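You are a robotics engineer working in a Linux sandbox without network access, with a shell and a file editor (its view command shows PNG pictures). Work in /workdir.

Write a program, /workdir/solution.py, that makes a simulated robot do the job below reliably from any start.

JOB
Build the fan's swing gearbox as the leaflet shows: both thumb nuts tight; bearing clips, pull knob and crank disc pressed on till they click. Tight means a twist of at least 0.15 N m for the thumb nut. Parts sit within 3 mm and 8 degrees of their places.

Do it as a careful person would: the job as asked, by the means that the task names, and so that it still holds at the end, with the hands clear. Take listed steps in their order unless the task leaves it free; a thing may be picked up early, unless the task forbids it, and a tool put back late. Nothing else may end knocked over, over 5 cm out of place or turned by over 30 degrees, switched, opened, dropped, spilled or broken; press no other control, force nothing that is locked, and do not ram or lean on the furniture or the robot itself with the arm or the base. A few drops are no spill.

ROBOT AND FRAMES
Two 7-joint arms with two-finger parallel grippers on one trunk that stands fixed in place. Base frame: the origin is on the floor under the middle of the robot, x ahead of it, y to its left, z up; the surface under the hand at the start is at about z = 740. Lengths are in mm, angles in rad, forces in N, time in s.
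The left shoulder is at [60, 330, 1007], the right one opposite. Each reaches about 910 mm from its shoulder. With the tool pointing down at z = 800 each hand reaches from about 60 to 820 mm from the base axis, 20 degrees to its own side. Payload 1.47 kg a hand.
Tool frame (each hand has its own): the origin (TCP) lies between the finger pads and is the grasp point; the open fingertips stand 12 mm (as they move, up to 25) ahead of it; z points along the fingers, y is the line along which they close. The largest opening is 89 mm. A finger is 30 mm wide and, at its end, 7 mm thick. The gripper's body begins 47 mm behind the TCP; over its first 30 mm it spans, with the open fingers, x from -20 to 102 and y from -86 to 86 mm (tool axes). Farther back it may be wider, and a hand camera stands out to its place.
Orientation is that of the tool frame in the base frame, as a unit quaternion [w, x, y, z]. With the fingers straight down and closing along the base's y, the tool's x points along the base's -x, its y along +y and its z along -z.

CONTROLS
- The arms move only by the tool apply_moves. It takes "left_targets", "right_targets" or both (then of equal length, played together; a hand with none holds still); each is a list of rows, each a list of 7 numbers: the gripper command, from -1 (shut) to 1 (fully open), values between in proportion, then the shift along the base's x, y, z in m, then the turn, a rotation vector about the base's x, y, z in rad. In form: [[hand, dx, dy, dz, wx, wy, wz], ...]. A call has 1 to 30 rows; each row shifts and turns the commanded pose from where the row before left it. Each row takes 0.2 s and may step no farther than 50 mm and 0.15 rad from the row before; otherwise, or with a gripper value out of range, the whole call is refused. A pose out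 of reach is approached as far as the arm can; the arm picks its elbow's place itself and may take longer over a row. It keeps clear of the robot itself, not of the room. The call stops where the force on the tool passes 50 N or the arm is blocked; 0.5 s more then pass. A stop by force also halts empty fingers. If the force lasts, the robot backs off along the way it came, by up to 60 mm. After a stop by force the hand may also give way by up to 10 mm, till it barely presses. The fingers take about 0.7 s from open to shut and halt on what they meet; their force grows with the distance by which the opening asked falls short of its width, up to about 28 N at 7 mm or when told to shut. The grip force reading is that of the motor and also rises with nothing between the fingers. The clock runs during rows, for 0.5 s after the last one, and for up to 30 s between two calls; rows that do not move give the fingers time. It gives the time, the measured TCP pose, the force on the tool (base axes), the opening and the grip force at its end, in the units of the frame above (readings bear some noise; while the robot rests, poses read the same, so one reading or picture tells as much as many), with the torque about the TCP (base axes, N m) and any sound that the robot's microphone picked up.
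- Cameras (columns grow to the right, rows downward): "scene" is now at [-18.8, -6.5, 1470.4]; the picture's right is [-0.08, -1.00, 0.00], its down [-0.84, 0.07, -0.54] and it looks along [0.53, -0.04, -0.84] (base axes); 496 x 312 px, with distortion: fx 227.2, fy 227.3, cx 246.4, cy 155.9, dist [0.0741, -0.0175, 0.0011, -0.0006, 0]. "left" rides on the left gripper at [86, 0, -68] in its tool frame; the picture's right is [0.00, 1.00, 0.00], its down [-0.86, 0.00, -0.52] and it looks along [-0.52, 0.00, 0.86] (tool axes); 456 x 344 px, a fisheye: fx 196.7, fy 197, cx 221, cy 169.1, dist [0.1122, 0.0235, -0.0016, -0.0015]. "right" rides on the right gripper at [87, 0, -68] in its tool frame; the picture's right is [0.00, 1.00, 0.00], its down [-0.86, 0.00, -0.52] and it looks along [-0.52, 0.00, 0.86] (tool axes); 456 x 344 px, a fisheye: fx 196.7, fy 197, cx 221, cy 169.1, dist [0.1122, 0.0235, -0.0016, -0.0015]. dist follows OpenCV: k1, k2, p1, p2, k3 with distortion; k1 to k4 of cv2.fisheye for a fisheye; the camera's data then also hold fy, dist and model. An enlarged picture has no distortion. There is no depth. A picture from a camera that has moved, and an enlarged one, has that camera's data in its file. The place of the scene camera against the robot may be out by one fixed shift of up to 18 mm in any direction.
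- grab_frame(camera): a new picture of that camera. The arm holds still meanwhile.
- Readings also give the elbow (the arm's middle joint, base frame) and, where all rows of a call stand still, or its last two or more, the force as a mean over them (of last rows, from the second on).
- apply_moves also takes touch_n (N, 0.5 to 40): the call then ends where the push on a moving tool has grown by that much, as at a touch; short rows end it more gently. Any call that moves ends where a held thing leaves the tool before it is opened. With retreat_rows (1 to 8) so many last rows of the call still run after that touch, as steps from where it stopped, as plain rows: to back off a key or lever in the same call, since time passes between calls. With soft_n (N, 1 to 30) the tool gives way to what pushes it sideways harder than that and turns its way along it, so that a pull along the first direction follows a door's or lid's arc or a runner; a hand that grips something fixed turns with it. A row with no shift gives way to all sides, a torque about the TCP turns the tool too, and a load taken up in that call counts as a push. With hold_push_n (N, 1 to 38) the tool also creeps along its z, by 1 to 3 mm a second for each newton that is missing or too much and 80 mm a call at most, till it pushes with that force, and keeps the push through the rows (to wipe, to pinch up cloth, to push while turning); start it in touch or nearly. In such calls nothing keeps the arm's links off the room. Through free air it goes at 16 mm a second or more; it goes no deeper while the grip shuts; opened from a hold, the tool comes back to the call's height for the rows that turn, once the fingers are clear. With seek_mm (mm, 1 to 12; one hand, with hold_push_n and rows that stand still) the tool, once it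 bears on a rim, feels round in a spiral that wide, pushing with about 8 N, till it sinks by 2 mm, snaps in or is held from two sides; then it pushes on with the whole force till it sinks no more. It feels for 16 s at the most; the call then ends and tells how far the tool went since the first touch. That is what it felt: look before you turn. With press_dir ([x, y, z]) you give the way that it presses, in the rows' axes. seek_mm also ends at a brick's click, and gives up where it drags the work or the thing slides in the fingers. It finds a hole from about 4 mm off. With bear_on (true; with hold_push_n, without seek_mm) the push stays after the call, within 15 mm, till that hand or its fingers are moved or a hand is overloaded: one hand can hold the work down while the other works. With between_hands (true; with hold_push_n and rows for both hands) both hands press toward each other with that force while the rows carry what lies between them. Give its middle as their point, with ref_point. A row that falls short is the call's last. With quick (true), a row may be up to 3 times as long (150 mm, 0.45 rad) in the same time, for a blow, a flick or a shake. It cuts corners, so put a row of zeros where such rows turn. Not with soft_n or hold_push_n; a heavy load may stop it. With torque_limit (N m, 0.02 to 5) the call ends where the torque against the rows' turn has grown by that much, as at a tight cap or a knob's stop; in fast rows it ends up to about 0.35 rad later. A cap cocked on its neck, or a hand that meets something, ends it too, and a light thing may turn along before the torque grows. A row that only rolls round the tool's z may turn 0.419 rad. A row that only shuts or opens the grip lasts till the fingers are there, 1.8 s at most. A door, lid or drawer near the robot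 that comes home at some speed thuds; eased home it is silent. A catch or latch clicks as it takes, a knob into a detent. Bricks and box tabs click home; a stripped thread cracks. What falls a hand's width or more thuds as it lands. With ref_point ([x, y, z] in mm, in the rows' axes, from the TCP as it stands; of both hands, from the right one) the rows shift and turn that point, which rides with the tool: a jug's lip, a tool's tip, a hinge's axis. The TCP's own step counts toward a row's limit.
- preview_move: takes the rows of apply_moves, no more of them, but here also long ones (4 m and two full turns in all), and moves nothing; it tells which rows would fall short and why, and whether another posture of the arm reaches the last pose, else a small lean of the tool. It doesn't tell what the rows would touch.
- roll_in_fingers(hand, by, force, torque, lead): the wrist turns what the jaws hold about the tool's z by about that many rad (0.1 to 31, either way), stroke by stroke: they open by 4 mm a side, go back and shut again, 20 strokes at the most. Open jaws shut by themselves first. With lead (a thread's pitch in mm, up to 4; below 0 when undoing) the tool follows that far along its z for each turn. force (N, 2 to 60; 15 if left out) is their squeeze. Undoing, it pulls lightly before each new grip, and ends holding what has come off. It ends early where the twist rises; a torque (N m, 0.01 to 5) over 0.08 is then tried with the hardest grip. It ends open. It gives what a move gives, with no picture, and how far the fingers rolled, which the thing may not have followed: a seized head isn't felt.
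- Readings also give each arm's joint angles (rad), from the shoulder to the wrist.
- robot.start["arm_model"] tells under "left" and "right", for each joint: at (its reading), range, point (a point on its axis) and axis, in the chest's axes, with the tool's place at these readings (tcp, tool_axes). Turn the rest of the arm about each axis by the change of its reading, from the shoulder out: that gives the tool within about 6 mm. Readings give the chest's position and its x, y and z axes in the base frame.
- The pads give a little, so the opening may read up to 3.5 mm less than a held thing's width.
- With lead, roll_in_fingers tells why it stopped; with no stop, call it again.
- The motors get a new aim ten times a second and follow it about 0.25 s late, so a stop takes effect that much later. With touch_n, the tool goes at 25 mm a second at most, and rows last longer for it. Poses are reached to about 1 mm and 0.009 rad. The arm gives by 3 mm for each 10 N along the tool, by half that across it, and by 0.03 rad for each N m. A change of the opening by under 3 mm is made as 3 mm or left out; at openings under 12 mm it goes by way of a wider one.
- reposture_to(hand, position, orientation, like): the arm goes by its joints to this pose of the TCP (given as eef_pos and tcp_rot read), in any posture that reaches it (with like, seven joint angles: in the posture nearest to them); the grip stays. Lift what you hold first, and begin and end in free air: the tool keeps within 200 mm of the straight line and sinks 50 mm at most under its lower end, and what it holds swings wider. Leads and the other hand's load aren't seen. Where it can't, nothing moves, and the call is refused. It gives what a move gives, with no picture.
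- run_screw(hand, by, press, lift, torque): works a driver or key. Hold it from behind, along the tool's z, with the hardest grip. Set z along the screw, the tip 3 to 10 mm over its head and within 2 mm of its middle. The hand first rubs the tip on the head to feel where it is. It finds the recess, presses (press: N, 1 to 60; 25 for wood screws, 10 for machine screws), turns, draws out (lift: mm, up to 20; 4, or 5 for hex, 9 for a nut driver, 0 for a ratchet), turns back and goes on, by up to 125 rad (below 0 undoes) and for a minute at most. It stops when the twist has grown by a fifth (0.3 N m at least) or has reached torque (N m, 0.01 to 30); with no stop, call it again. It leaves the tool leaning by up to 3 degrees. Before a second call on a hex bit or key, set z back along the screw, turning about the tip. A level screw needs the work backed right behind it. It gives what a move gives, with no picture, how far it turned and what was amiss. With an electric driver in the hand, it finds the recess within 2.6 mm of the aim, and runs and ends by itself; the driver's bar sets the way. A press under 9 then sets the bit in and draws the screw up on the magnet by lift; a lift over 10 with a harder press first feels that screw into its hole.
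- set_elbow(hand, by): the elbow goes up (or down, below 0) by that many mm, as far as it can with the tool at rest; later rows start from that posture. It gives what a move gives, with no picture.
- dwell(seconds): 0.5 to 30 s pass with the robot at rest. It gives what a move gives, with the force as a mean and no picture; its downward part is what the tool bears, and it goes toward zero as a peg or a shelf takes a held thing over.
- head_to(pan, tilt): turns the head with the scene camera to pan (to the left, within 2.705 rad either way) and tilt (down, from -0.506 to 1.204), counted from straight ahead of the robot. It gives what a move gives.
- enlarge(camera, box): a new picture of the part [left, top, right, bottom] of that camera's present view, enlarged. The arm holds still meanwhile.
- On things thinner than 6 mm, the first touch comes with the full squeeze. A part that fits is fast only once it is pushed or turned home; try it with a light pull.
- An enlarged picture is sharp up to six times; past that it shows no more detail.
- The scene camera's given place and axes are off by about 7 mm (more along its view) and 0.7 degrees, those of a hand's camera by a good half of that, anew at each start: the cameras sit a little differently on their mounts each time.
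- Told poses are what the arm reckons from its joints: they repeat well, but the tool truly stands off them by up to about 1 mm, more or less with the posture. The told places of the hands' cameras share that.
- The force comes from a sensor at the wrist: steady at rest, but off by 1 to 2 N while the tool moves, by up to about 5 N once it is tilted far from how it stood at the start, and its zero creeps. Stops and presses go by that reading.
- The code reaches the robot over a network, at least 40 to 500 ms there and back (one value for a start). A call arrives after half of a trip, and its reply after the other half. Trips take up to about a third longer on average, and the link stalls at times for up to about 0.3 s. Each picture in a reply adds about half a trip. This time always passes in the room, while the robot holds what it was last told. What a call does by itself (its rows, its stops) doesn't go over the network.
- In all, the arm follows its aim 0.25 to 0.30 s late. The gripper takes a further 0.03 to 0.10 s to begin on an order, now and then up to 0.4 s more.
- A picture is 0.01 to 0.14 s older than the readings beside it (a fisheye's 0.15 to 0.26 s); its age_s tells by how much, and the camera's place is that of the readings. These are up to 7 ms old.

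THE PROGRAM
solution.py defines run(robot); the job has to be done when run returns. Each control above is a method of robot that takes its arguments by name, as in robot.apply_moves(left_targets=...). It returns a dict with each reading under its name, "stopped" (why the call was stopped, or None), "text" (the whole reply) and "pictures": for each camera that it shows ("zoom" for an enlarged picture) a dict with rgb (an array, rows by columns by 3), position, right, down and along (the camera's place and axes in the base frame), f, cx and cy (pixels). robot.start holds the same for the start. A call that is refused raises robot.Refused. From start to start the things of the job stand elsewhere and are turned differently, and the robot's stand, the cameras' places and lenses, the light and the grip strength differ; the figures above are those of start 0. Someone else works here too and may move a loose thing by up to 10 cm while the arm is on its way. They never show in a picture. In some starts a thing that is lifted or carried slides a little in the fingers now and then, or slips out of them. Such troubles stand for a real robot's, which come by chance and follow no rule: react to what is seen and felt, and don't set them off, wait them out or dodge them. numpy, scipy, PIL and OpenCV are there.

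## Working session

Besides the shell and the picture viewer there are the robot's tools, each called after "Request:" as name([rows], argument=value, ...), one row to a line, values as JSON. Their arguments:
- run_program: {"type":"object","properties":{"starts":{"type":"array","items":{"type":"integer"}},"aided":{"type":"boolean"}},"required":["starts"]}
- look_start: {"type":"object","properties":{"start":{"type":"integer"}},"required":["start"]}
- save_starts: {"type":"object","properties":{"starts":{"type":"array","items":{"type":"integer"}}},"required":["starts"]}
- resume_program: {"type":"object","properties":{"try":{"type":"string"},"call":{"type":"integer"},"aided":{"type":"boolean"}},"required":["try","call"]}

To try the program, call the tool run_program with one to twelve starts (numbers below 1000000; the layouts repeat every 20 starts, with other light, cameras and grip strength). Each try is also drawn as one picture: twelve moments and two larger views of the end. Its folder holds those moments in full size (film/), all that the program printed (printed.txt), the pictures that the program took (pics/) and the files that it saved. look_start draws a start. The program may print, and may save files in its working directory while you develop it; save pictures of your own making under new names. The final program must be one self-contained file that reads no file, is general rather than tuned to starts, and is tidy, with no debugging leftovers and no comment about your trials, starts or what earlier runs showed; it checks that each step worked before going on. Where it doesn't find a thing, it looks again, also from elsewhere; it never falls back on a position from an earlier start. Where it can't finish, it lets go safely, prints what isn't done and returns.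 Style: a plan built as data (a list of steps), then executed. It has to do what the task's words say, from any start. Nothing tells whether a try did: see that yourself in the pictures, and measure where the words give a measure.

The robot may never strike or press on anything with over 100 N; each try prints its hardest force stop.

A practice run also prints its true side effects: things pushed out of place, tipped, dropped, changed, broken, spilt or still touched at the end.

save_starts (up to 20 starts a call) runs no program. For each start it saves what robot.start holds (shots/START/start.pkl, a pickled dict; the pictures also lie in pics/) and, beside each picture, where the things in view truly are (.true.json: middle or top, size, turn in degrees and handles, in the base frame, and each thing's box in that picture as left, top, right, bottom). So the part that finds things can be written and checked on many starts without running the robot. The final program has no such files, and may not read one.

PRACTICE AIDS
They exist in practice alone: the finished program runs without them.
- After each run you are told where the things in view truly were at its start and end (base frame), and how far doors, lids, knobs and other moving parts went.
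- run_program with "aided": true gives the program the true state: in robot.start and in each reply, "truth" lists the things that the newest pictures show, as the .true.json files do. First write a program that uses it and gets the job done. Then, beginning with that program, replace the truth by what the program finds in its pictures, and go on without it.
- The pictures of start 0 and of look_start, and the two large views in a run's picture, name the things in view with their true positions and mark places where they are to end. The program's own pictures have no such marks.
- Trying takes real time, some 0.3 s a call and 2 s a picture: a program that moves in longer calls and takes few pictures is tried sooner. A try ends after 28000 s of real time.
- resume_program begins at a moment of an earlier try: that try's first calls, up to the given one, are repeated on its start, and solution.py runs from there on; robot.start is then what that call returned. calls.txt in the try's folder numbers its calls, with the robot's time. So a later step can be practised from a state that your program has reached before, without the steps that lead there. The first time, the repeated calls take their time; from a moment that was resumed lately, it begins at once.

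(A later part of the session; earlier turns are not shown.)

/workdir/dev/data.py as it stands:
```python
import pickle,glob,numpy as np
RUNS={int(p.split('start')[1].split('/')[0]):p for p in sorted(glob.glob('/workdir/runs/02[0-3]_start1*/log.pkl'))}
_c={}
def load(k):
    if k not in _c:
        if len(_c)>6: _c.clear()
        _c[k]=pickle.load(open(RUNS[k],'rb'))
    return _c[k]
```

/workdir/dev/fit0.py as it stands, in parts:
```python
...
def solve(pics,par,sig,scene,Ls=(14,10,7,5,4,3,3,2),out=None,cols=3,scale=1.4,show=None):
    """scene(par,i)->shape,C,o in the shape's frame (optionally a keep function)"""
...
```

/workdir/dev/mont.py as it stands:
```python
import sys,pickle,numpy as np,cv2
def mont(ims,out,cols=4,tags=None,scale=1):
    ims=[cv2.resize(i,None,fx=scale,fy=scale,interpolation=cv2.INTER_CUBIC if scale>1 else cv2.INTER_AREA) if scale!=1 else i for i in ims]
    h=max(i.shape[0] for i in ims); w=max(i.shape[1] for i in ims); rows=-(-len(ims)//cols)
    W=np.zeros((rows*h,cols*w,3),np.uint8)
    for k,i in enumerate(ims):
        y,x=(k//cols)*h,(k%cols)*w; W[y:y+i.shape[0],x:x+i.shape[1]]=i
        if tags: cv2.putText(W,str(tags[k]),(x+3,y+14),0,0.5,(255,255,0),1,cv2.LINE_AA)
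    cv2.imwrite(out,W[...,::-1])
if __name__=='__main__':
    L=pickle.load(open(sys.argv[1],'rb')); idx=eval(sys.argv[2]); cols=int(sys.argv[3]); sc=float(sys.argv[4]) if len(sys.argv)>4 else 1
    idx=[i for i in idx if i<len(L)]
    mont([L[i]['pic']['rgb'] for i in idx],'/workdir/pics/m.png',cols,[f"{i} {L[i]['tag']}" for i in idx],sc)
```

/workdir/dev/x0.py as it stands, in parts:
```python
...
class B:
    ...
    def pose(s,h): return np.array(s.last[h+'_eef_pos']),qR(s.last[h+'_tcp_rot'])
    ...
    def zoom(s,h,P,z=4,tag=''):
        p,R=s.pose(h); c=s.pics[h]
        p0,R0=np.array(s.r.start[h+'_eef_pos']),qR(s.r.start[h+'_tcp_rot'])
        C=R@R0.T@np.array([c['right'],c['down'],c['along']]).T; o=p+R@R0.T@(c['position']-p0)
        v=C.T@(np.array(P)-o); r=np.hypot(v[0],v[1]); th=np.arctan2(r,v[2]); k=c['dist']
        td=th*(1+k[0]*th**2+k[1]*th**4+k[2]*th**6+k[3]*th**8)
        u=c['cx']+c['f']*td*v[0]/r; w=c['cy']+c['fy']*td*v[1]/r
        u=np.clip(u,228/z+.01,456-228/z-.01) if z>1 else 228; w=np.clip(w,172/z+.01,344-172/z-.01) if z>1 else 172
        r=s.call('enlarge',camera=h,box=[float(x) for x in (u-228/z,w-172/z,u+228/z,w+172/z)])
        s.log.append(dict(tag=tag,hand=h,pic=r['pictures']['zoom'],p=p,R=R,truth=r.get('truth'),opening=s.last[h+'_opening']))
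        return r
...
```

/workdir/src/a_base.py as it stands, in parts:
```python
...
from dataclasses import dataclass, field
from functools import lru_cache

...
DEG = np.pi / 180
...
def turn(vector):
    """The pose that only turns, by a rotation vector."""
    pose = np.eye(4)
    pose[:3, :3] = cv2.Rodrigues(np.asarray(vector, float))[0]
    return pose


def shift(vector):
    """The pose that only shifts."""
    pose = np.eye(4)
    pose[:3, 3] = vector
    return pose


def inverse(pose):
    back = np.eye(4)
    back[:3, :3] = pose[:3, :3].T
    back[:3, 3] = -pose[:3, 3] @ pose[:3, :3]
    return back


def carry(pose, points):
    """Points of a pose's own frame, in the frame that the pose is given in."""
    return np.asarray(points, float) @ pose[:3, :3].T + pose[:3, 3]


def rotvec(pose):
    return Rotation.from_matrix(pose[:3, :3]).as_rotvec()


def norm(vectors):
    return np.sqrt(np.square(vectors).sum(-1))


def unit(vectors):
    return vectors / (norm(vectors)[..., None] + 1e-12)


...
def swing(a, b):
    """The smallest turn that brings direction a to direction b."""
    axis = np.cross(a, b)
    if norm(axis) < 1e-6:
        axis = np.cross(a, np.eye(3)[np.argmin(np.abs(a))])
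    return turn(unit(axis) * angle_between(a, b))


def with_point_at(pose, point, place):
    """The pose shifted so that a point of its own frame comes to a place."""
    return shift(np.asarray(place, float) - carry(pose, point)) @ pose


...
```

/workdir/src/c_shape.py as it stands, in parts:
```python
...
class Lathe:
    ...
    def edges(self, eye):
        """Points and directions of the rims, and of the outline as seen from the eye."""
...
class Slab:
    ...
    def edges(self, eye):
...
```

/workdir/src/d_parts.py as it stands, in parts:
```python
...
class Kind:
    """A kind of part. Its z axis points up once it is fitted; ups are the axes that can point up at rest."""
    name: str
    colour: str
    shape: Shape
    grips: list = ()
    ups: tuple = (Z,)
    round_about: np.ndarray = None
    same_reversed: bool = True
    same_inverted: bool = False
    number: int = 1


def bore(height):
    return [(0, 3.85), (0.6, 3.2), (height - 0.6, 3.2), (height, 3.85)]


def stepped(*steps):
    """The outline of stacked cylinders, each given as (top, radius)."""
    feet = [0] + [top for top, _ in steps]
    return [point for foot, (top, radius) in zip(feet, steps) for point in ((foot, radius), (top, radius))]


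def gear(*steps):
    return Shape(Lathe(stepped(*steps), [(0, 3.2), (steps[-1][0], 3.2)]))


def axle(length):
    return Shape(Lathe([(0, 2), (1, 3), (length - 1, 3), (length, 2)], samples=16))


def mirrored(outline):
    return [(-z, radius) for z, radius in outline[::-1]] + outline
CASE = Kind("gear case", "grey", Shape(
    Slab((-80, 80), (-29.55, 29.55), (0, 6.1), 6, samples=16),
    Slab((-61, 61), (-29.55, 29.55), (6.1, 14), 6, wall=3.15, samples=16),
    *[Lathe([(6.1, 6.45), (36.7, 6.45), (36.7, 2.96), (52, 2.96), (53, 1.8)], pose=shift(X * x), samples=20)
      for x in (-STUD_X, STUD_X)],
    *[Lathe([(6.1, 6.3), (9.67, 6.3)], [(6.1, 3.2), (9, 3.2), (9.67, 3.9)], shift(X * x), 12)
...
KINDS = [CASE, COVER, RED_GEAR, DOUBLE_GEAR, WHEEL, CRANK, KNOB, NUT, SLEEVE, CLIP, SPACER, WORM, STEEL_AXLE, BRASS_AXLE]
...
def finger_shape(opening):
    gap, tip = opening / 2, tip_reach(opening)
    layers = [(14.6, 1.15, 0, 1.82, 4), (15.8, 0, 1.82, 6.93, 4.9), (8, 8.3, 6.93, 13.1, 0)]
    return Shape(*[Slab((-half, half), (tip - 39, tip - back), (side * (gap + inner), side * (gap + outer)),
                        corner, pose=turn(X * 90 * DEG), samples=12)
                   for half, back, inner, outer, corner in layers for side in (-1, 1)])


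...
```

View /workdir/pics/m.png

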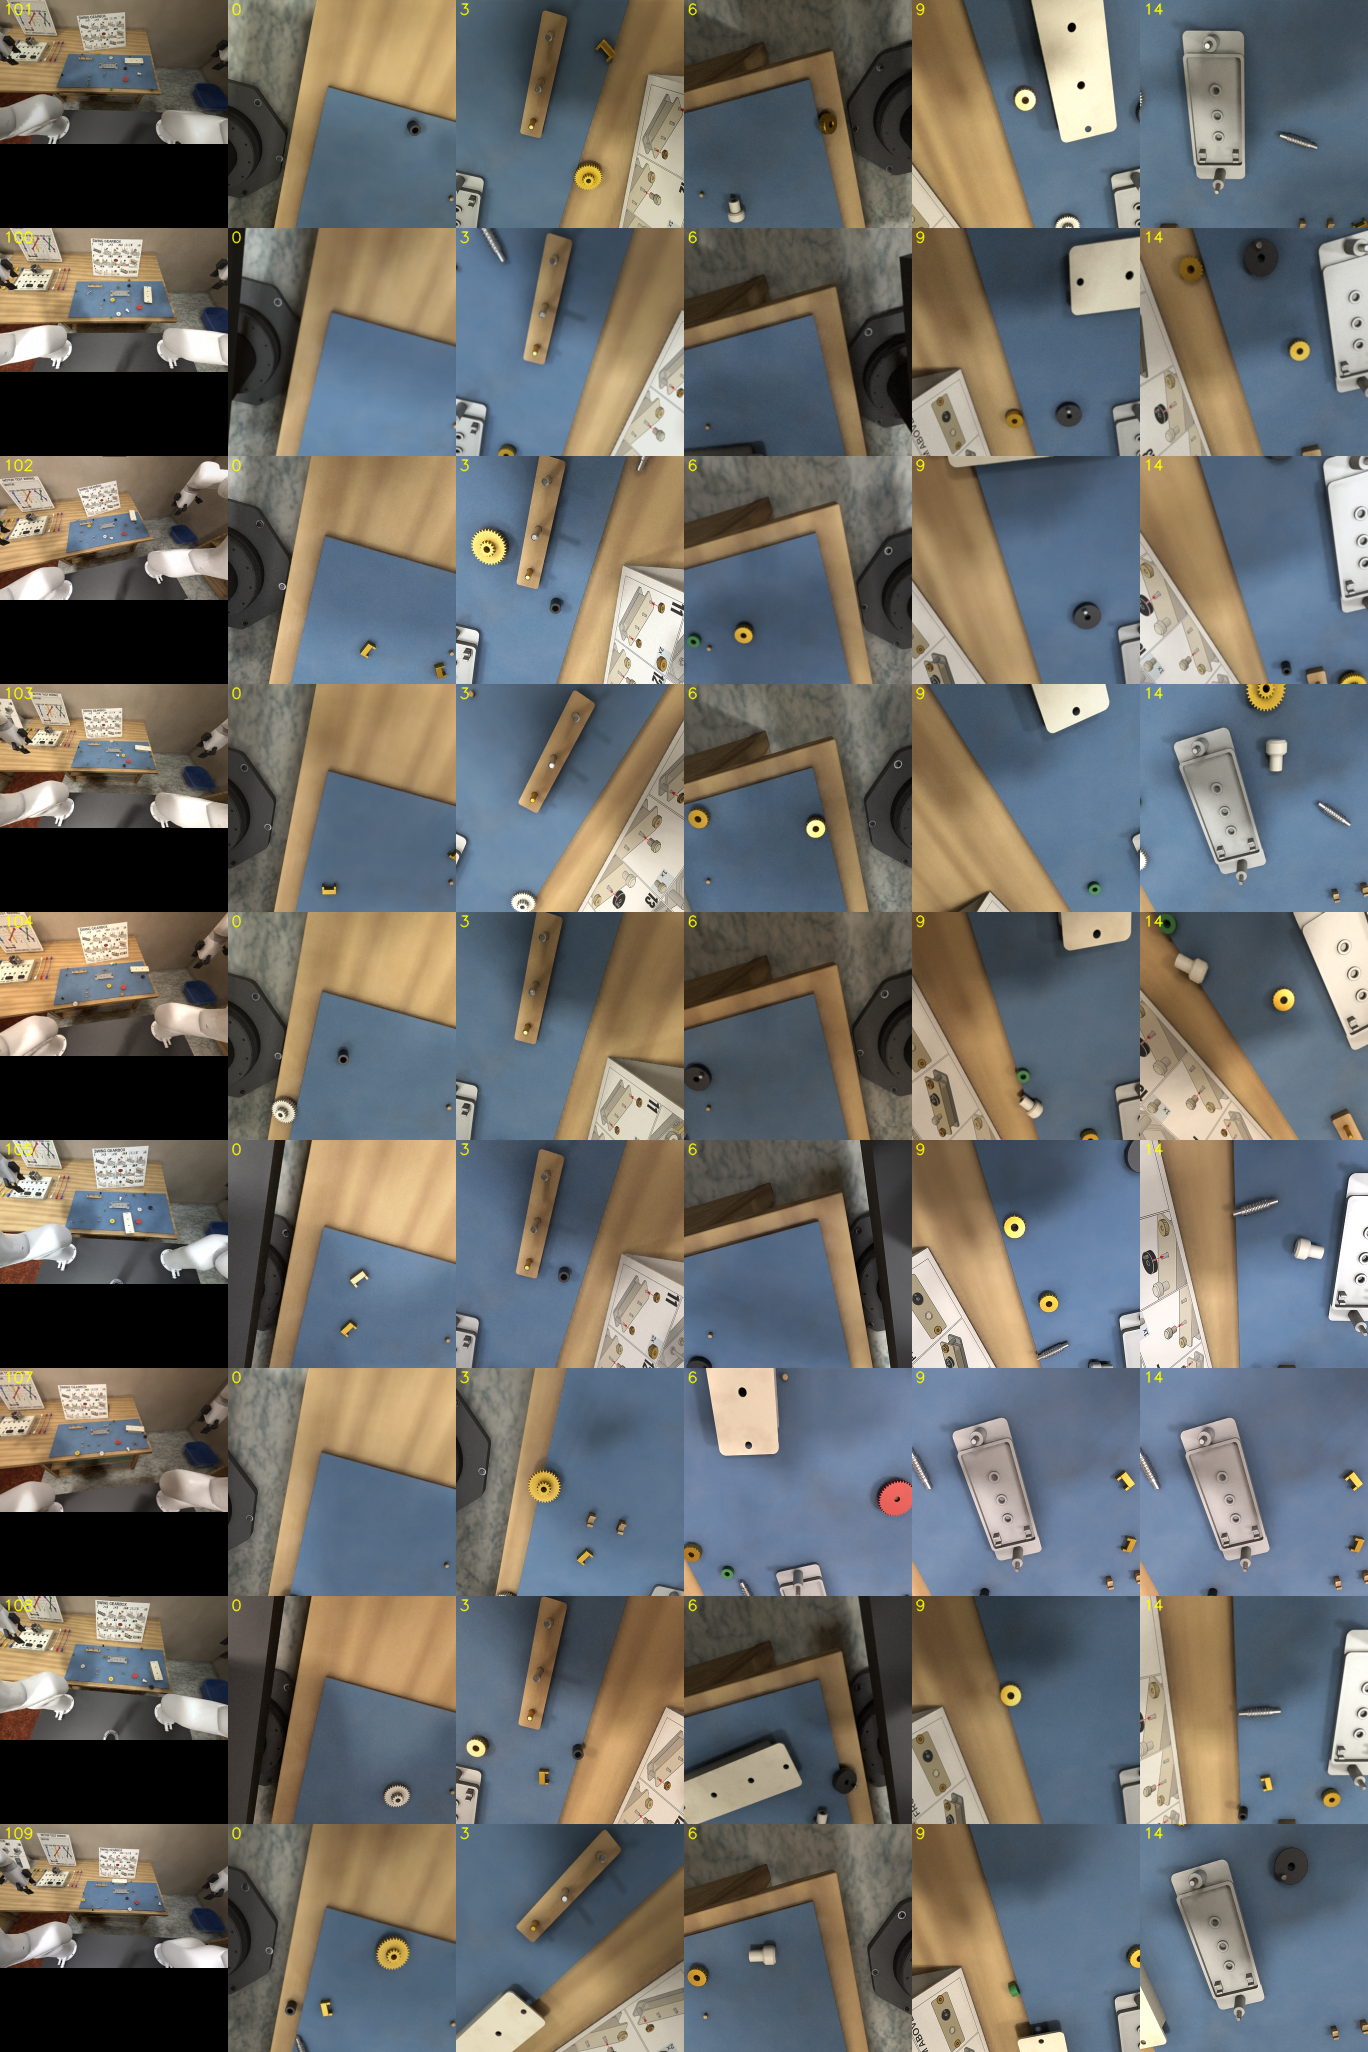

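```bash
cd /workdir && ls -la --time-style=full-iso runs/021_start10*/log.pkl | awk '{print $7,$9}'
cat > src/e_vision.py <<'E'
# ---------------------------------------------------------------- seeing

@dataclass(eq=False)
class Thing:
    """A part, or anything else that has a shape, where it was last seen."""
    kind: Kind
    pose: np.ndarray

    @property
    def middle(self):
        return carry(self.pose, self.kind.shape.middle)

    def distance(self, points, limit):
        return self.kind.shape.distance(carry(inverse(self.pose), points), limit)

    def hides(self, points, eye):
        back = inverse(self.pose)
        return self.kind.shape.hides(carry(back, points), carry(back, eye))


def sample(image, pixels):
    """The image's values at a two-dimensional array of pixel positions; zero outside."""
    return cv2.remap(image, pixels.astype(np.float32), None, cv2.INTER_LINEAR)


def edge_tensor(rgb, blur):
    """For each pixel its squared relative contrast, as a vector at twice the gradient's angle and as a number."""
    smooth = cv2.GaussianBlur(rgb, (0, 0), blur)
    dx, dy = cv2.Sobel(smooth, -1, 1, 0) / 8, cv2.Sobel(smooth, -1, 0, 1) / 8
    xx, xy, yy = [cv2.transform(product, np.ones((1, 3))) for product in (dx * dx, dx * dy, dy * dy)]
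    light = cv2.GaussianBlur(smooth[..., 1], (0, 0), 3) + 50
    return np.dstack([xx - yy, 2 * xy, xx + yy]) / light[..., None] ** 2


def doubled(normals):
    return np.c_[normals[:, 0] ** 2 - normals[:, 1] ** 2, 2 * normals[:, 0] * normals[:, 1]]


class View:
    """A picture without distortion, and the pose of the camera that took it."""

    def __init__(self, picture, correction=np.eye(4)):
        self.rgb = picture["rgb"].astype(np.float32)
        self.focal = picture["f"]
        self.centre = np.array([picture["cx"], picture["cy"]])
        self.size = np.array(self.rgb.shape[1::-1])
        axes = np.column_stack([picture[name] for name in ("right", "down", "along")])
        self.pose = shift(picture["position"]) @ turn(rotvec(axes)) @ correction
        self.eye = self.pose[:3, 3]
        self.screens = []

    def project(self, points):
        local = (points - self.eye) @ self.pose[:3, :3]
        return self.centre + self.focal * local[..., :2] / np.maximum(local[..., 2:], 1)

    def on_level(self, pixels, z):
        """Where the rays of pixels come to a height."""
        rays = (pixels - self.centre) / self.focal @ self.pose[:3, :2].T + self.pose[:3, 2]
        return self.eye + rays * (z - self.eye[2]) / np.minimum(rays[..., 2:], -1e-3)

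    def scale(self, point):
        """Pixels for each mm at a point."""
        return self.focal / max((point - self.eye) @ self.pose[:3, 2], 1)

    def shows(self, points, margin=3):
        pixels = self.project(points)
        return ((pixels > margin) & (pixels < self.size - margin)).all(-1)

    @cached_property
    def tensor(self):
        return edge_tensor(self.rgb, 1.0)

    def outline(self, thing):
        """The thing's edges in sight: points in its own frame, their pixels, and the directions across them."""
        shape = thing.kind.shape
        eye = carry(inverse(thing.pose), self.eye)
        points, tangents = shape.edges(eye)
        places = carry(thing.pose, points)
        keep = np.flatnonzero(self.shows(places))
        for screen in [thing] + self.screens:
            keep = keep[~screen.hides(places[keep], self.eye)]
        pixels = self.project(places[keep])
        along = self.project(carry(thing.pose, points[keep] + 0.1 * tangents[keep])) - pixels
        return points[keep], pixels, unit(along[:, ::-1] * [-1, 1])

    def edges_across(self, pixels, normals, reach):
        """The edges met along each normal within a reach in pixels: their offsets, and strengths from 0 to 1."""
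        steps = np.arange(-int(reach / 0.7) - 2, int(reach / 0.7) + 3) * 0.7
        tensor = sample(self.tensor, pixels[:, None] + normals[:, None] * steps[:, None])
        contrast = np.sqrt(np.maximum((tensor[..., :2] * doubled(normals)[:, None]).sum(2) - 0.3 * tensor[..., 2], 0))
        before, at, after = contrast[:, :-2], contrast[:, 1:-1], contrast[:, 2:]
        peak = (at > before) & (at >= after)
        offsets = steps[1:-1] + peak * 0.35 * (after - before) / np.maximum(2 * at - before - after, 1e-9)
        return offsets, peak * at ** 2 / (at ** 2 + FAINT_EDGE ** 2)

    def support(self, thing):
        """The share of the thing's edges that the picture shows."""
        _, pixels, normals = self.outline(thing)
        if len(pixels) < 8:
            return 0.0
        slack = 0.7 + 0.25 * self.scale(thing.middle)
        offsets, strengths = self.edges_across(pixels, normals, 2 * slack)
        return (strengths * np.exp(-0.5 * (offsets / slack) ** 2)).max(1).mean()


FAINT_EDGE = 0.02


def fit(arrange, spread, reach):
    """Finds the values for which arrange(values), a list of (view, thing), has its outlines on edges.

    The values are expected within spread of zero, and the edges within reach (mm) of the outlines.
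    """
    spread = np.asarray(spread, float)
    found = np.zeros(len(spread))
    for span in (reach, reach / 2, min(reach / 2, 0.8)):
        nudged = [arrange(found * spread + nudge) for nudge in np.eye(len(spread)) * 1e-4]
        rows = []
        for k, (view, thing) in enumerate(arrange(found * spread)):
            points, pixels, normals = view.outline(thing)
            if len(points):
                scale = view.scale(thing.middle)
                moves = np.array([view.project(carry(other[k][1].pose, points)) - pixels for other in nudged])
                offsets, strengths = view.edges_across(pixels, normals, span * scale + 1)
                rows.append(((moves * normals).sum(2).T * spread / (1e-4 * scale), offsets / scale, strengths, scale))
        step = np.zeros(len(spread))
        for blur in span * np.geomspace(0.5, 0.2, 5):
            matrix, pull = np.eye(len(spread)), -found
            for slopes, offsets, strengths, scale in rows:
                shares = strengths * np.exp(-0.5 * (offsets - (slopes @ step)[:, None]) ** 2 / (blur ** 2 + 0.4 / scale ** 2))
                shares /= (shares.sum(1, keepdims=True) + 0.2) * (0.2 + 1 / scale ** 2)
                matrix += slopes.T * shares.sum(1) @ slopes
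                pull += slopes.T @ (shares * offsets).sum(1)
            step = np.linalg.solve(matrix, pull)
        found = found + step
    return found * spread


def refine(thing, views, spread, reach, axes=np.eye(4)):
    """The thing moved onto its edges; spread is how far it may shift along, and turn about, the given axes."""
    frame = with_point_at(axes, 0 * X, thing.middle)
    local = inverse(frame) @ thing.pose

    def moved(values):
        return Thing(thing.kind, frame @ shift(values[:3]) @ turn(values[3:]) @ local)
    return moved(fit(lambda values: list(itertools.product(views, [moved(values)])), spread, reach))


E
sed -i 's/from functools import lru_cache/from functools import cached_property, lru_cache/' src/a_base.py
cat > dev/lib.py <<'E'
import glob,sys,time,pickle
exec(compile(''.join(open(f).read() for f in sorted(glob.glob('/workdir/src/*.py'))),'/workdir/dev/_all.py','exec'))
open('/workdir/dev/_all.py','w').write(''.join(open(f).read() for f in sorted(glob.glob('/workdir/src/*.py'))))
from data import *
from mont import mont
np.set_printoptions(precision=2,suppress=True,linewidth=200)
cv2.setNumThreads(1)
BY={k.name:k for k in KINDS}
def draw(view,things,crop=None,size=300,colour=(255,0,255)):
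    """crop: (centre3d, mm)"""
    if crop is not None:
        c=view.project(np.array(crop[0],float)); h=crop[1]/2*view.scale(np.array(crop[0],float))
    else: c=view.size/2; h=view.size.max()/2
    s=size/(2*h); M=np.array([[s,0,-(c[0]-h)*s],[0,s,-(c[1]-h)*s]])
    im=cv2.warpAffine(view.rgb.astype(np.uint8),M,(size,size),flags=cv2.INTER_CUBIC)
    for t in things:
        if t is None: continue
        for p in view.outline(t)[1]:
            q=np.round(M@np.r_[p,1]).astype(int)
            if 0<=q[0]<size and 0<=q[1]<size: im[q[1],q[0]]=colour; im[q[1],max(q[0]-1,0)]=colour
    return im
def truth_of(L):
    T=[]
    for e in [L[0]['start']]+L:
        for t in e['truth'] or []:
            if not any(u['name']==t['name'] and norm(np.subtract(u['centre'],t['centre']))<20 for u in T): T.append(t)
    return T
E
cd dev && cat > t_cal.py <<'E'
from lib import *
def calib(L,hand,usef=True,nuis=0.3,fi=(0,1)):
    red=[t for t in truth_of(L) if 'red gear' in t['name']][0]
    case=shift([red['centre'][0]+135,red['centre'][1]+145,748])@turn(-Z*90*DEG)
    E=[e for e in L if e.get('hand')==hand and e['tag']=='case']; F=[e for e in L if e.get('hand')==hand and e['tag']=='fingers']
    V=[View(e['pic']) for e in E]; W=[View(e['pic']) for e in F]
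    def arrange(v):
        C=shift(v[:3])@turn(v[3:6]); P=case@shift(v[6:9])@turn(v[9:12]); out=[]
        for k,view in enumerate(V): out.append((view,Thing(CASE,view.pose@inverse(C)@inverse(view.pose)@shift(v[12+3*k:15+3*k])@P)))
        if usef:
            for i in fi: e,view=F[i],W[i]; out.append((view,Thing(Kind('f','black',finger_shape(e['opening'])),view.pose@inverse(C)@inverse(view.pose)@e['pose'])))
        return out
    sp=np.r_[[4]*3,[.01]*3,5,5,.3,.002,.002,.05,[nuis]*(3*len(V))]
    u,usef=usef,False
    v=fit(arrange,sp,10); v=v+fit(lambda w:arrange(v+w),sp,2)
    usef=u
    if u: v=v+fit(lambda w:arrange(v+w),sp,1.5)
    usef=True; fi=(0,1,2)
    return v,arrange(v)
if __name__=='__main__':
  for k in RUNS:
    L=load(k)
    for hand in ('left','right'):
        t=time.time(); v,A=calib(L,hand,False)
        print(k,hand,v[:3],v[3:6]*1e3,v[6:9],v[9:12]*1e3,np.abs(v[12:]).max().round(2),np.array([w.support(t) for w,t in A]),round(time.time()-t,1))
  mont([draw(w,[t],size=456) for w,t in A],'../pics/m.png',4)
E
python3 t_cal.py
```

```text
06:16:42.129707301 runs/021_start100/log.pkl
06:16:56.321707819 runs/021_start102/log.pkl
06:16:44.533707389 runs/021_start103/log.pkl
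06:16:42.197707303 runs/021_start104/log.pkl
06:17:06.477708191 runs/021_start105/log.pkl
06:16:22.533706584 runs/021_start107/log.pkl
06:16:34.753707031 runs/021_start108/log.pkl
06:16:50.513707607 runs/021_start109/log.pkl
101 left [-1.58 -0.65 -7.9 ] [ 0.62  6.98 -6.19] [-0.2  -0.68 -0.46] [-2.17 -2.98  9.42] 1.29 [0.76 0.5  0.74 0.75 0.78 0.58 0.51 0.42] 0.7
101 right [1.29 3.74 3.36] [ 0.9   8.88 -0.81] [-0.12 -0.22  0.05] [-1.78 -1.76 -4.88] 0.49 [0.74 0.7  0.73 0.72 0.7  0.45 0.45 0.45] 0.6
100 left [-4.2  -1.05 -2.22] [-3.67  0.87  2.04] [ 0.4   0.19 -0.06] [-0.4  -1.03 -0.34] 1.05 [0.71 0.67 0.7  0.69 0.74 0.3  0.31 0.29] 0.7
100 right [-1.53 -0.92 -2.83] [3.26 3.07 3.63] [-0.06  0.34 -0.55] [-0.42  3.45 -3.53] 1.51 [0.72 0.48 0.68 0.66 0.69 0.32 0.32 0.33] 0.6
102 left [2.45 2.36 4.04] [ 0.51  1.51 -3.52] [-0.16  0.23  0.03] [-1.42  1.1   2.88] 0.22 [0.77 0.75 0.75 0.76 0.81 0.53 0.44 0.42] 0.6
102 right [-2.62  5.03  1.03] [-3.15 -0.93  3.2 ] [ 0.3  -0.38 -0.04] [-3.71  0.25  1.54] 0.25 [0.74 0.67 0.71 0.69 0.73 0.48 0.45 0.45] 0.6
103 left [-1.4  -0.27 -7.72] [ 2.74  3.12 -1.54] [-0.51 -0.13 -0.6 ] [-0.05 -3.39  5.1 ] 1.62 [0.74 0.51 0.74 0.74 0.78 0.39 0.33 0.32] 0.6
103 right [-1.01  4.   -3.33] [7.53 0.16 4.08] [-0.47  0.2   0.1 ] [0.15 0.4  3.43] 0.54 [0.77 0.7  0.73 0.72 0.74 0.49 0.44 0.38] 0.6
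104 left [4.68 2.8  0.91] [-2.24  0.85  1.77] [-0.77 -0.    0.03] [-1.73  1.27 -0.46] 0.32 [0.73 0.73 0.74 0.73 0.78 0.48 0.46 0.46] 0.6
104 right [-1.08  0.36  0.54] [-4.68  2.08  4.9 ] [-0.36 -0.88 -0.14] [-3.52 -1.04  2.73] 0.61 [0.74 0.7  0.71 0.67 0.71 0.53 0.52 0.56] 0.6
105 left [ 0.88 -2.59 -4.46] [-0.18 11.3  -1.53] [-0.52 -0.14 -0.3 ] [-0.96 -1.87  0.85] 0.9 [0.73 0.51 0.74 0.75 0.79 0.32 0.32 0.32] 0.7
105 right [-4.06  2.03  3.29] [-0.19 -2.54 -7.42] [-0.28  0.27  0.02] [-1.08  1.37 -1.31] 0.24 [0.8  0.74 0.76 0.75 0.77 0.47 0.43 0.37] 0.6
107 left [ 5.29  0.88 -3.73] [-0.48  1.75  5.22] [ 0.06  0.03 -0.11] [-0.9   0.25 -0.05] 0.46 [0.77 0.76 0.75 0.75 0.8  0.49 0.44 0.44] 0.7
107 right [ -5.61  -3.06 -13.72] [ -0.97   1.69 -15.72] [ 0.1  -0.05 -0.58] [ 0.54  2.88 12.39] 1.25 [0.79 0.49 0.76 0.51 0.75 0.33 0.32 0.28] 0.6
108 left [-0.99  0.77  0.59] [-4.64  5.58  0.2 ] [ 0.09 -0.22 -0.06] [-1.28 -1.12  3.38] 0.38 [0.76 0.73 0.75 0.75 0.79 0.52 0.46 0.46] 0.6
108 right [-3.78  0.59 -3.07] [-3.   -7.96  0.37] [ 1.38  0.74 -0.14] [-1.16 -1.3  -3.08] 0.52 [0.72 0.68 0.7  0.68 0.7  0.51 0.45 0.38] 0.6
109 left [ 1.46 -2.34  3.68] [-4.62  0.89 -7.26] [ 0.44 -0.13  0.03] [-1.83 -1.72  2.36] 0.19 [0.73 0.7  0.72 0.73 0.77 0.32 0.36 0.39] 0.6
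109 right [2.23 3.03 2.34] [-7.04 -3.77 -8.09] [-0.06 -0.27 -0.05] [-1.56 -1.64  0.48] 0.25 [0.81 0.74 0.75 0.73 0.77 0.49 0.41 0.36] 0.6
```

View /workdir/pics/m.png

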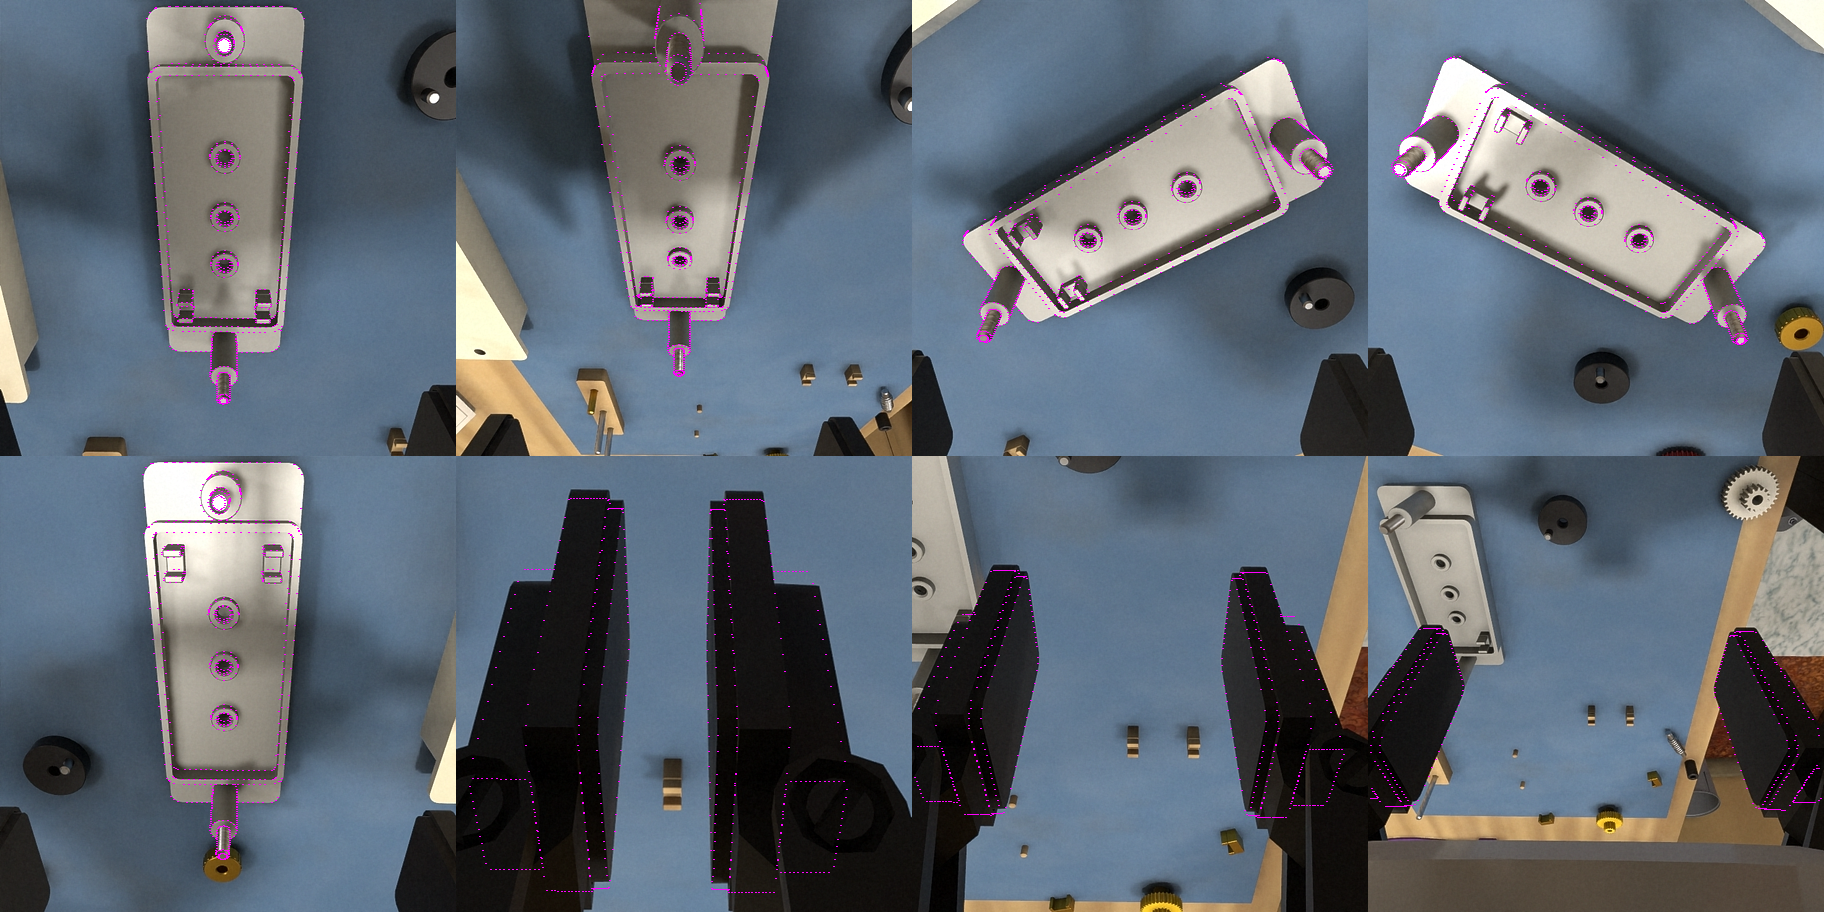

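```bash
cd /workdir
python3 - <<'E'
s=open('src/e_vision.py').read()
i=s.index('FAINT_EDGE = 0.02')
s=s[:i]+'''def refine(thing, views, spread, reach, axes=np.eye(4)):
    """The thing moved so that its outline lies on the edges found within reach (mm) of it.

    spread is how far it may be expected to shift along the three axes, and to turn about them.
    """
    frame = with_point_at(axes, 0 * X, thing.middle)
    local = inverse(frame) @ thing.pose
    moved = np.zeros(6)
    for span in (reach, max(reach / 2, 0.8), 0.8):
        rows = []
        for view in views:
            points, pixels, normals = view.outline(thing)
            if len(points):
                scale = view.scale(thing.middle)
                slopes = np.column_stack([((view.project(points + 0.01 * axis) - pixels) * normals).sum(1)
                                          for axis in frame[:3, :3].T]) / (0.01 * scale)
                slopes = np.c_[slopes, np.cross(carry(inverse(frame), points), slopes)] * spread
                offsets, strengths = view.edges_across(pixels, normals, span * scale + 1)
                rows.append((slopes, offsets / scale, strengths, 1 / scale))
        step = np.zeros(6)
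        for blur in span * np.geomspace(0.5, 0.2, 5):
            matrix, pull = np.eye(6), -moved
            for slopes, offsets, strengths, pixel in rows:
                misses = offsets - (slopes @ step)[:, None]
                shares = strengths * np.exp(-0.5 * misses ** 2 / (blur ** 2 + 0.4 * pixel ** 2))
                shares /= (shares.sum(1, keepdims=True) + 0.2) * (0.2 + pixel ** 2)
                matrix += slopes.T * shares.sum(1) @ slopes
                pull += slopes.T @ (shares * offsets).sum(1)
            step = np.linalg.solve(matrix, pull)
        moved += step
        frame = frame @ shift((step * spread)[:3]) @ turn((step * spread)[3:])
        thing = Thing(thing.kind, frame @ local)
    return thing


def stencil(view, thing, zoom):
    """Weights for the edge directions and the colour that the thing would show, in the view shrunk by zoom.

    Also gives where the stencil's corner lies, and the number of edge points.
    """
    _, pixels, normals = view.outline(thing)
    hulls = [view.project(carry(thing.pose, hull)) * zoom for hull in thing.kind.shape.hulls]
    corner = np.floor(np.vstack(hulls).min(0)) - 5
    width, height = (np.vstack(hulls).max(0) - corner + 6).astype(int)
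    body = np.zeros((height, width), np.uint8)
    for hull in hulls:
        cv2.fillConvexPoly(body, cv2.convexHull(np.round(hull - corner).astype(np.int32)), 1)
    weights = np.zeros((height, width, 3), np.float32)

    def cells(side):
        return tuple(np.round(pixels * zoom - corner + side * normals).astype(int).T[::-1])
    np.add.at(weights[..., :2], cells(0), doubled(normals))
    sides = np.zeros((height, width), np.float32)
    for side in (-2.2, 2.2):
        np.add.at(sides, cells(side), 1)
    for region, weight in ((body, 0.6), (1 - body, -0.4)):
        weights[..., 2] += weight * len(pixels) * sides * region / ((sides * region).sum() + 10)
    return weights, corner, len(pixels)


def search(kind, views, poses, offsets):
    """Scores each pose at the best of the offsets. Gives (score, thing) pairs, the best first."""
    middle = Thing(kind, poses[0]).middle
    layers = []
    for view in views:
        zoom = min(1.0, 1 / (kind.grain * view.scale(middle)))
        shifts = np.round((view.project(middle + offsets) - view.project(middle)) * zoom).astype(int)
        layers.append((view, zoom, view.features(kind.colour, zoom), shifts.min(0), shifts - shifts.min(0)))
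    found = []
    for pose in poses:
        total, count = 0, 10
        for view, zoom, features, first, shifts in layers:
            weights, corner, points = stencil(view, Thing(kind, pose), zoom)
            size = np.array(weights.shape[1::-1]) + shifts.max(0)
            window = cv2.warpAffine(features, np.c_[np.eye(2), -corner - first], size.tolist(), flags=cv2.INTER_NEAREST)
            total = total + cv2.matchTemplate(window, weights, cv2.TM_CCORR)[shifts[:, 1], shifts[:, 0]]
            count += points
        found.append((total.max() / count, Thing(kind, shift(offsets[total.argmax()]) @ pose)))
    return sorted(found, key=lambda pair: -pair[0])


def grid(half, step):
    """Offsets that fill a box of the given half sizes."""
    return np.stack(np.meshgrid(*[np.arange(-(h // step), h // step + 1) * step for h in half]), -1).reshape(-1, 3)


@lru_cache(maxsize=None)
def stances(kind, leaning):
    """The ways a part can be turned when it lies flat, or, if leaning, at all."""
    spacing = min(20 * DEG, 4 * kind.grain / kind.shape.reach * (1 + 0.6 * leaning))
    ups = list(kind.ups)
    if leaning:
        ups += list(unit(grid((3, 3, 3), 1) + 1e-3))
    kept = np.zeros((0, 4, 4))
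    for up, yaw in itertools.product(ups, np.linspace(0, 2 * np.pi, 2 * int(np.pi / spacing), endpoint=False)):
        pose = turn(Z * yaw) @ swing(up, Z)
        if (kind.misfit(kept, pose) > 0.9 * spacing).all():
            kept = np.r_[kept, [pose]]
    return kept


'''
s=s.replace('''def sample(image''','''FAINT_EDGE = 0.02


def sample(image''')
s=s.replace("points in its own frame, their pixels","their points, their pixels").replace("return points[keep], pixels, unit","return places[keep], pixels, unit")
s=s.replace('''    def outline(self, thing):''','''    def features(self, colour, zoom):
        """The picture shrunk by zoom, as edge directions and likeness to a colour."""
        smooth = cv2.GaussianBlur(np.dstack([self.rgb, self.likeness(colour)]), (0, 0), 0.4 / zoom)
        small = cv2.warpAffine(smooth, np.eye(2, 3) * zoom, (self.size * zoom).astype(int).tolist())
        tensor = edge_tensor(small[..., :3], 0.6)
        return np.dstack([tensor[..., :2] / (tensor[..., 2:] + (2.5 * FAINT_EDGE) ** 2), small[..., 3]])

    def likeness(self, colour):
        return 0*self.rgb[...,0]

    def outline(self, thing):''')
open('src/e_vision.py','w').write(s)
s=open('src/d_parts.py').read()
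s=s.replace('''    number: int = 1

''','''    number: int = 1

    @property
    def grain(self):
        """The finest detail that counts while the part is searched for."""
        return max(0.55, self.shape.reach / 32)

    @cached_property
    def symmetries(self):
        return [turn(Z * np.pi * a) @ turn(X * np.pi * b)
                for a in range(1 + self.same_reversed) for b in range(1 + self.same_inverted)]

    def misfit(self, poses, other):
        """The angle between poses of the part and another one, as far as its symmetry lets it matter."""
        turns = [np.swapaxes(poses[..., :3, :3], -1, -2) @ (other @ same)[:3, :3] for same in self.symmetries]
        if self.round_about is None:
            cosines = (np.trace(turns, axis1=-2, axis2=-1) - 1) / 2
        else:
            cosines = turns @ self.round_about @ self.round_about
        return np.arccos(np.clip(cosines.max(0), -1, 1))

''',1)
open('src/d_parts.py','w').write(s)
E
cd dev && cat > t_cal.py <<'E'
from lib import *
from scipy.optimize import least_squares
def calib(L,hand,use=(0,1,2,3,4),fs=1e-6,zs=.3,cache={}):
    red=[t for t in truth_of(L) if 'red gear' in t['name']][0]
    case=shift([red['centre'][0]+135,red['centre'][1]+145,748])@turn(-Z*90*DEG)
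    key=(L[1]['pose'].tobytes(),L[1]['pic']['f'],hand)
    if key not in cache:
      E=[e for e in L if e.get('hand')==hand and e['tag']=='case']
      V=[View(e['pic']) for e in E]; T=[]
      for v in V:
        s,t=search(CASE,[v],[shift(Z*z)@case for z in (-9,-3,3,9)],grid((20,20,0),1.3))[0]
        for r in (4,1.5): t=refine(t,[v],[5,5,5,.02,.02,.02],r)
        T.append(t)
      cache.clear(); cache[key]=V,T
    V,T=[[a[i] for i in use] for a in cache[key]]
    pts=CASE.shape.points[::12]
    sp=np.r_[[5]*3,[.01]*3,50,50,zs,.002,.002,.5,fs,[.2]*(3*len(V))]
    def res(u):
        v=u*sp; C=shift(v[:3])@turn(v[3:6]); P=case@shift(v[6:9])@turn(v[9:12]); out=[u]
        for k,(view,t) in enumerate(zip(V,T)):
            q=view.project(carry(view.pose@inverse(C)@inverse(view.pose)@shift(v[13+3*k:16+3*k])@P,pts)); q=view.centre+(q-view.centre)*(1+v[12])
            out.append((q-view.project(carry(t.pose,pts))).ravel())
        return np.concatenate(out)
    r=least_squares(res,0*sp); return r.x*sp,V,T,r.fun[len(sp):].std()
if __name__=='__main__':
  CAL={}
  for k in RUNS:
    L=load(k)
    for hand in ('left','right'):
        t=time.time(); v,V,T,sd=calib(L,hand); dt=time.time()-t
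        CAL[k,hand]=shift(v[:3])@turn(v[3:6])
        w=calib(L,hand,fs=.02)[0]; u=calib(L,hand,zs=5)[0]; x=calib(L,hand,use=(0,2,3,4))[0]
        print(k,hand,v[:3],v[3:6]*1e3,v[6:9],v[9:12]*1e3,np.abs(v[13:]).max().round(2),min([w.support(t) for w,t in zip(V,T)]).round(2),sd.round(2),'f%%%.2f'%(w[12]*100),'z',u[8].round(2),'notilt',x[:3]-v[:3],round(dt,1))
  pickle.dump(CAL,open('cal.pkl','wb'))
E
python3 t_cal.py
```

```text
101 left [-0.88 -0.57 -8.83] [-0.12  3.58 -1.44] [ 0.1  -0.49  0.06] [-1.7  -0.64  3.08] 0.19 0.73 0.08 f%-0.05 z 0.31 notilt [ 0.41 -0.02  0.09] 0.9
101 right [0.9  5.17 3.35] [ 5.18 12.62 -7.01] [ 0.24 -0.33  0.8 ] [1.2  2.77 0.79] 1.32 0.57 0.78 f%0.99 z 3.98 notilt [1.31 1.76 0.97] 0.8
100 left [-5.56 -2.34  0.03] [-5.71  6.    3.45] [-0.1   0.22 -1.43] [-0.06 -3.82 -0.21] 1.75 0.46 0.48 f%-2.34 z -7.15 notilt [ 1.3   1.65 -2.36] 0.9
100 right [-1.35 -0.2  -2.41] [7.46 2.35 1.68] [-0.18  0.38 -1.02] [ 0.65  7.08 -2.61] 1.16 0.51 0.37 f%-1.69 z -5.1 notilt [-0.5  -0.7  -1.42] 0.8
102 left [2.86 4.44 4.96] [ 8.63  0.82 -6.4 ] [0.46 0.02 0.18] [0.3  8.6  4.19] 0.9 0.58 0.41 f%-0.36 z 0.89 notilt [0.84 0.44 0.13] 0.8
102 right [-1.58  6.52  2.76] [ 6.31 -6.58 10.06] [ 0.67 -0.6  -1.24] [ 0.52  8.44 -8.74] 1.48 0.51 0.54 f%-1.95 z -6.34 notilt [-1.33 -1.26 -1.8 ] 0.8
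103 left [-0.61 -0.3  -8.97] [ 1.24 -0.32  2.63] [-0.04  0.1   0.1 ] [-0.24 -0.35 -0.96] 0.2 0.74 0.1 f%0.12 z 0.48 notilt [-0.25 -0.03  0.15] 0.8
103 right [-0.11  6.87 -2.61] [21.47 -3.13  0.95] [-0.24  0.13 -0.53] [3.8  9.93 3.57] 0.54 0.56 0.67 f%-1.00 z -2.67 notilt [-0.97 -2.82 -0.55] 0.8
104 left [4.8  2.75 0.91] [-2.5  -0.03  3.2 ] [-0.81  0.01  0.04] [-1.42  1.38 -2.  ] 0.32 0.72 0.12 f%-0.07 z 0.18 notilt [-0.53  0.08 -0.03] 0.8
104 right [-0.99  1.92  0.65] [0.54 2.4  2.02] [-0.1  -1.02  0.38] [0.25 4.36 2.89] 1.26 0.54 0.73 f%0.87 z 1.91 notilt [-0.02  1.63  0.53] 0.8
105 left [ 1.93 -4.37 -6.42] [-11.05   7.93  -5.69] [0.05 0.06 1.19] [-2.99  7.97  1.37] 1.3 0.53 0.54 f%1.99 z 6.07 notilt [-0.18  1.62  1.42] 0.8
105 right [-3.22  3.12  4.42] [ 6.69 -5.99 -8.2 ] [-0.02  0.16 -0.81] [ 0.26  8.13 -3.16] 0.98 0.6 0.4 f%-1.40 z -4.07 notilt [-0.37 -0.91 -1.17] 0.8
107 left [ 5.43  0.91 -3.65] [-0.07  0.99  6.04] [ 0.06  0.06 -0.2 ] [-0.31  0.24 -1.07] 0.27 0.75 0.09 f%0.14 z -1.02 notilt [-0.64  0.01 -0.16] 0.9
107 right [ -4.61  -1.2  -14.55] [ 7.93 -4.36 -9.61] [ 0.1  -0.1  -0.57] [2.27 7.92 3.91] 0.56 0.57 0.49 f%-1.11 z -2.86 notilt [-0.27 -1.99 -0.51] 0.9
108 left [-1.12  4.27  3.18] [12.05  7.25 -3.07] [ 0.51 -0.6  -1.09] [ 2.25 -1.05  7.69] 1.29 0.56 0.66 f%-2.13 z -5.5 notilt [ 1.59 -1.04 -1.51] 0.9
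108 right [-3.54  0.17  1.6 ] [ 2.16 -7.96  3.36] [ 2.36  0.27 -3.05] [ 0.88  9.13 -8.95] 3.69 0.38 0.84 f%-4.67 z -15.44 notilt [-0.52  0.64 -4.76] 0.9
109 left [ 1.42 -0.26  6.16] [  6.46   4.03 -17.47] [ 0.8  -0.24 -1.08] [ 1.54 -2.05 16.16] 1.29 0.5 0.68 f%-2.00 z -5.34 notilt [ 2.32 -0.38 -1.5 ] 0.9
109 right [3.85 4.94 3.37] [  3.45 -12.1   -3.04] [ 0.13 -0.38 -0.86] [ 2.33  6.36 -8.42] 0.96 0.59 0.5 f%-1.14 z -4.37 notilt [-1.34 -1.61 -1.1 ] 0.8
```

```bash
cd /workdir/dev && cat > t.py <<'E'
from t_cal import *
ims=[]
for k,hand in ((109,'left'),(108,'right')):
  L=load(k)
  red=[t for t in truth_of(L) if 'red gear' in t['name']][0]
  case=shift([red['centre'][0]+135,red['centre'][1]+145,748])@turn(-Z*90*DEG)
  for e in [e for e in L if e.get('hand')==hand and e['tag']=='case']:
    v=View(e['pic']); R=search(CASE,[v],[shift(Z*z)@case for z in (-9,-3,3,9)],grid((20,20,0),1.3))
    t0=t=R[0][1]; out=[v.support(t)]
    for r in (4,1.5): t=refine(t,[v],[5,5,5,.02,.02,.02],r); out.append(v.support(t))
    t2=refine(t0,[v],[5,5,5,.02,.02,.02],2)
    print(np.array([s for s,_ in R]),t0.pose[:3,3]-case[:3,3],t.pose[:3,3]-case[:3,3],rotvec(t.pose@inverse(case))*1e3,np.array(out),v.support(t2))
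    if out[-1]<0.62: ims+=[draw(v,[t0],size=456),draw(v,[t],size=456)]
mont(ims[:4],'../pics/m.png',4)
E
python3 t.py
```

```text
[0.46 0.44 0.43 0.43] [-3.9 -1.3  3. ] [-1.8   0.35  3.93] [ 2.28  1.91 -3.58] [0.24 0.73 0.74] 0.7328254781372234
[0.44 0.43 0.42 0.42] [-3.9  5.2  9. ] [-1.01  4.52  4.3 ] [-15.93 -15.03   1.84] [0.17 0.54 0.53] 0.44427196868066365
[0.47 0.44 0.42 0.4 ] [ 0.  -1.3  3. ] [0.07 1.26 3.87] [-2.44 -5.56 -4.81] [0.28 0.72 0.72] 0.4802463597877915
[0.4  0.4  0.38 0.32] [ 0.  -1.3  3. ] [1.23 0.45 4.07] [-7.12 -0.54 -3.78] [0.28 0.73 0.73] 0.726700169772929
[0.4  0.37 0.32 0.3 ] [ 2.6 -6.5  9. ] [ 1.97 -3.51  5.88] [12.9   7.38  7.56] [0.3 0.5 0.5] 0.45727085827394987
[0.48 0.47 0.47 0.41] [-6.5 -1.3 -3. ] [-4.9  -0.67 -2.86] [-2.83  8.61  1.81] [0.26 0.71 0.72] 0.7154658926992092
[0.36 0.34 0.34 0.33] [ -6.5 -10.4   9. ] [-4.73 -7.71  1.7 ] [18.69 -1.1  -3.9 ] [0.21 0.37 0.38] 0.329896936913109
[0.41 0.41 0.4  0.35] [-3.9 -5.2 -3. ] [-2.5  -6.03 -3.27] [-6.97  2.16  1.17] [0.33 0.7  0.7 ] 0.7025673864337961
[0.43 0.39 0.36 0.27] [ 0.  -7.8 -9. ] [ 2.92 -6.19 -3.49] [-4.92 -4.67 -0.19] [0.3  0.68 0.68] 0.5020489260595187
[0.28 0.28 0.27 0.24] [ 5.2 -3.9 -3. ] [ 6.37 -1.95 -3.22] [ 2.31 -4.34  1.  ] [0.25 0.7  0.7 ] 0.7012948109023612
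```

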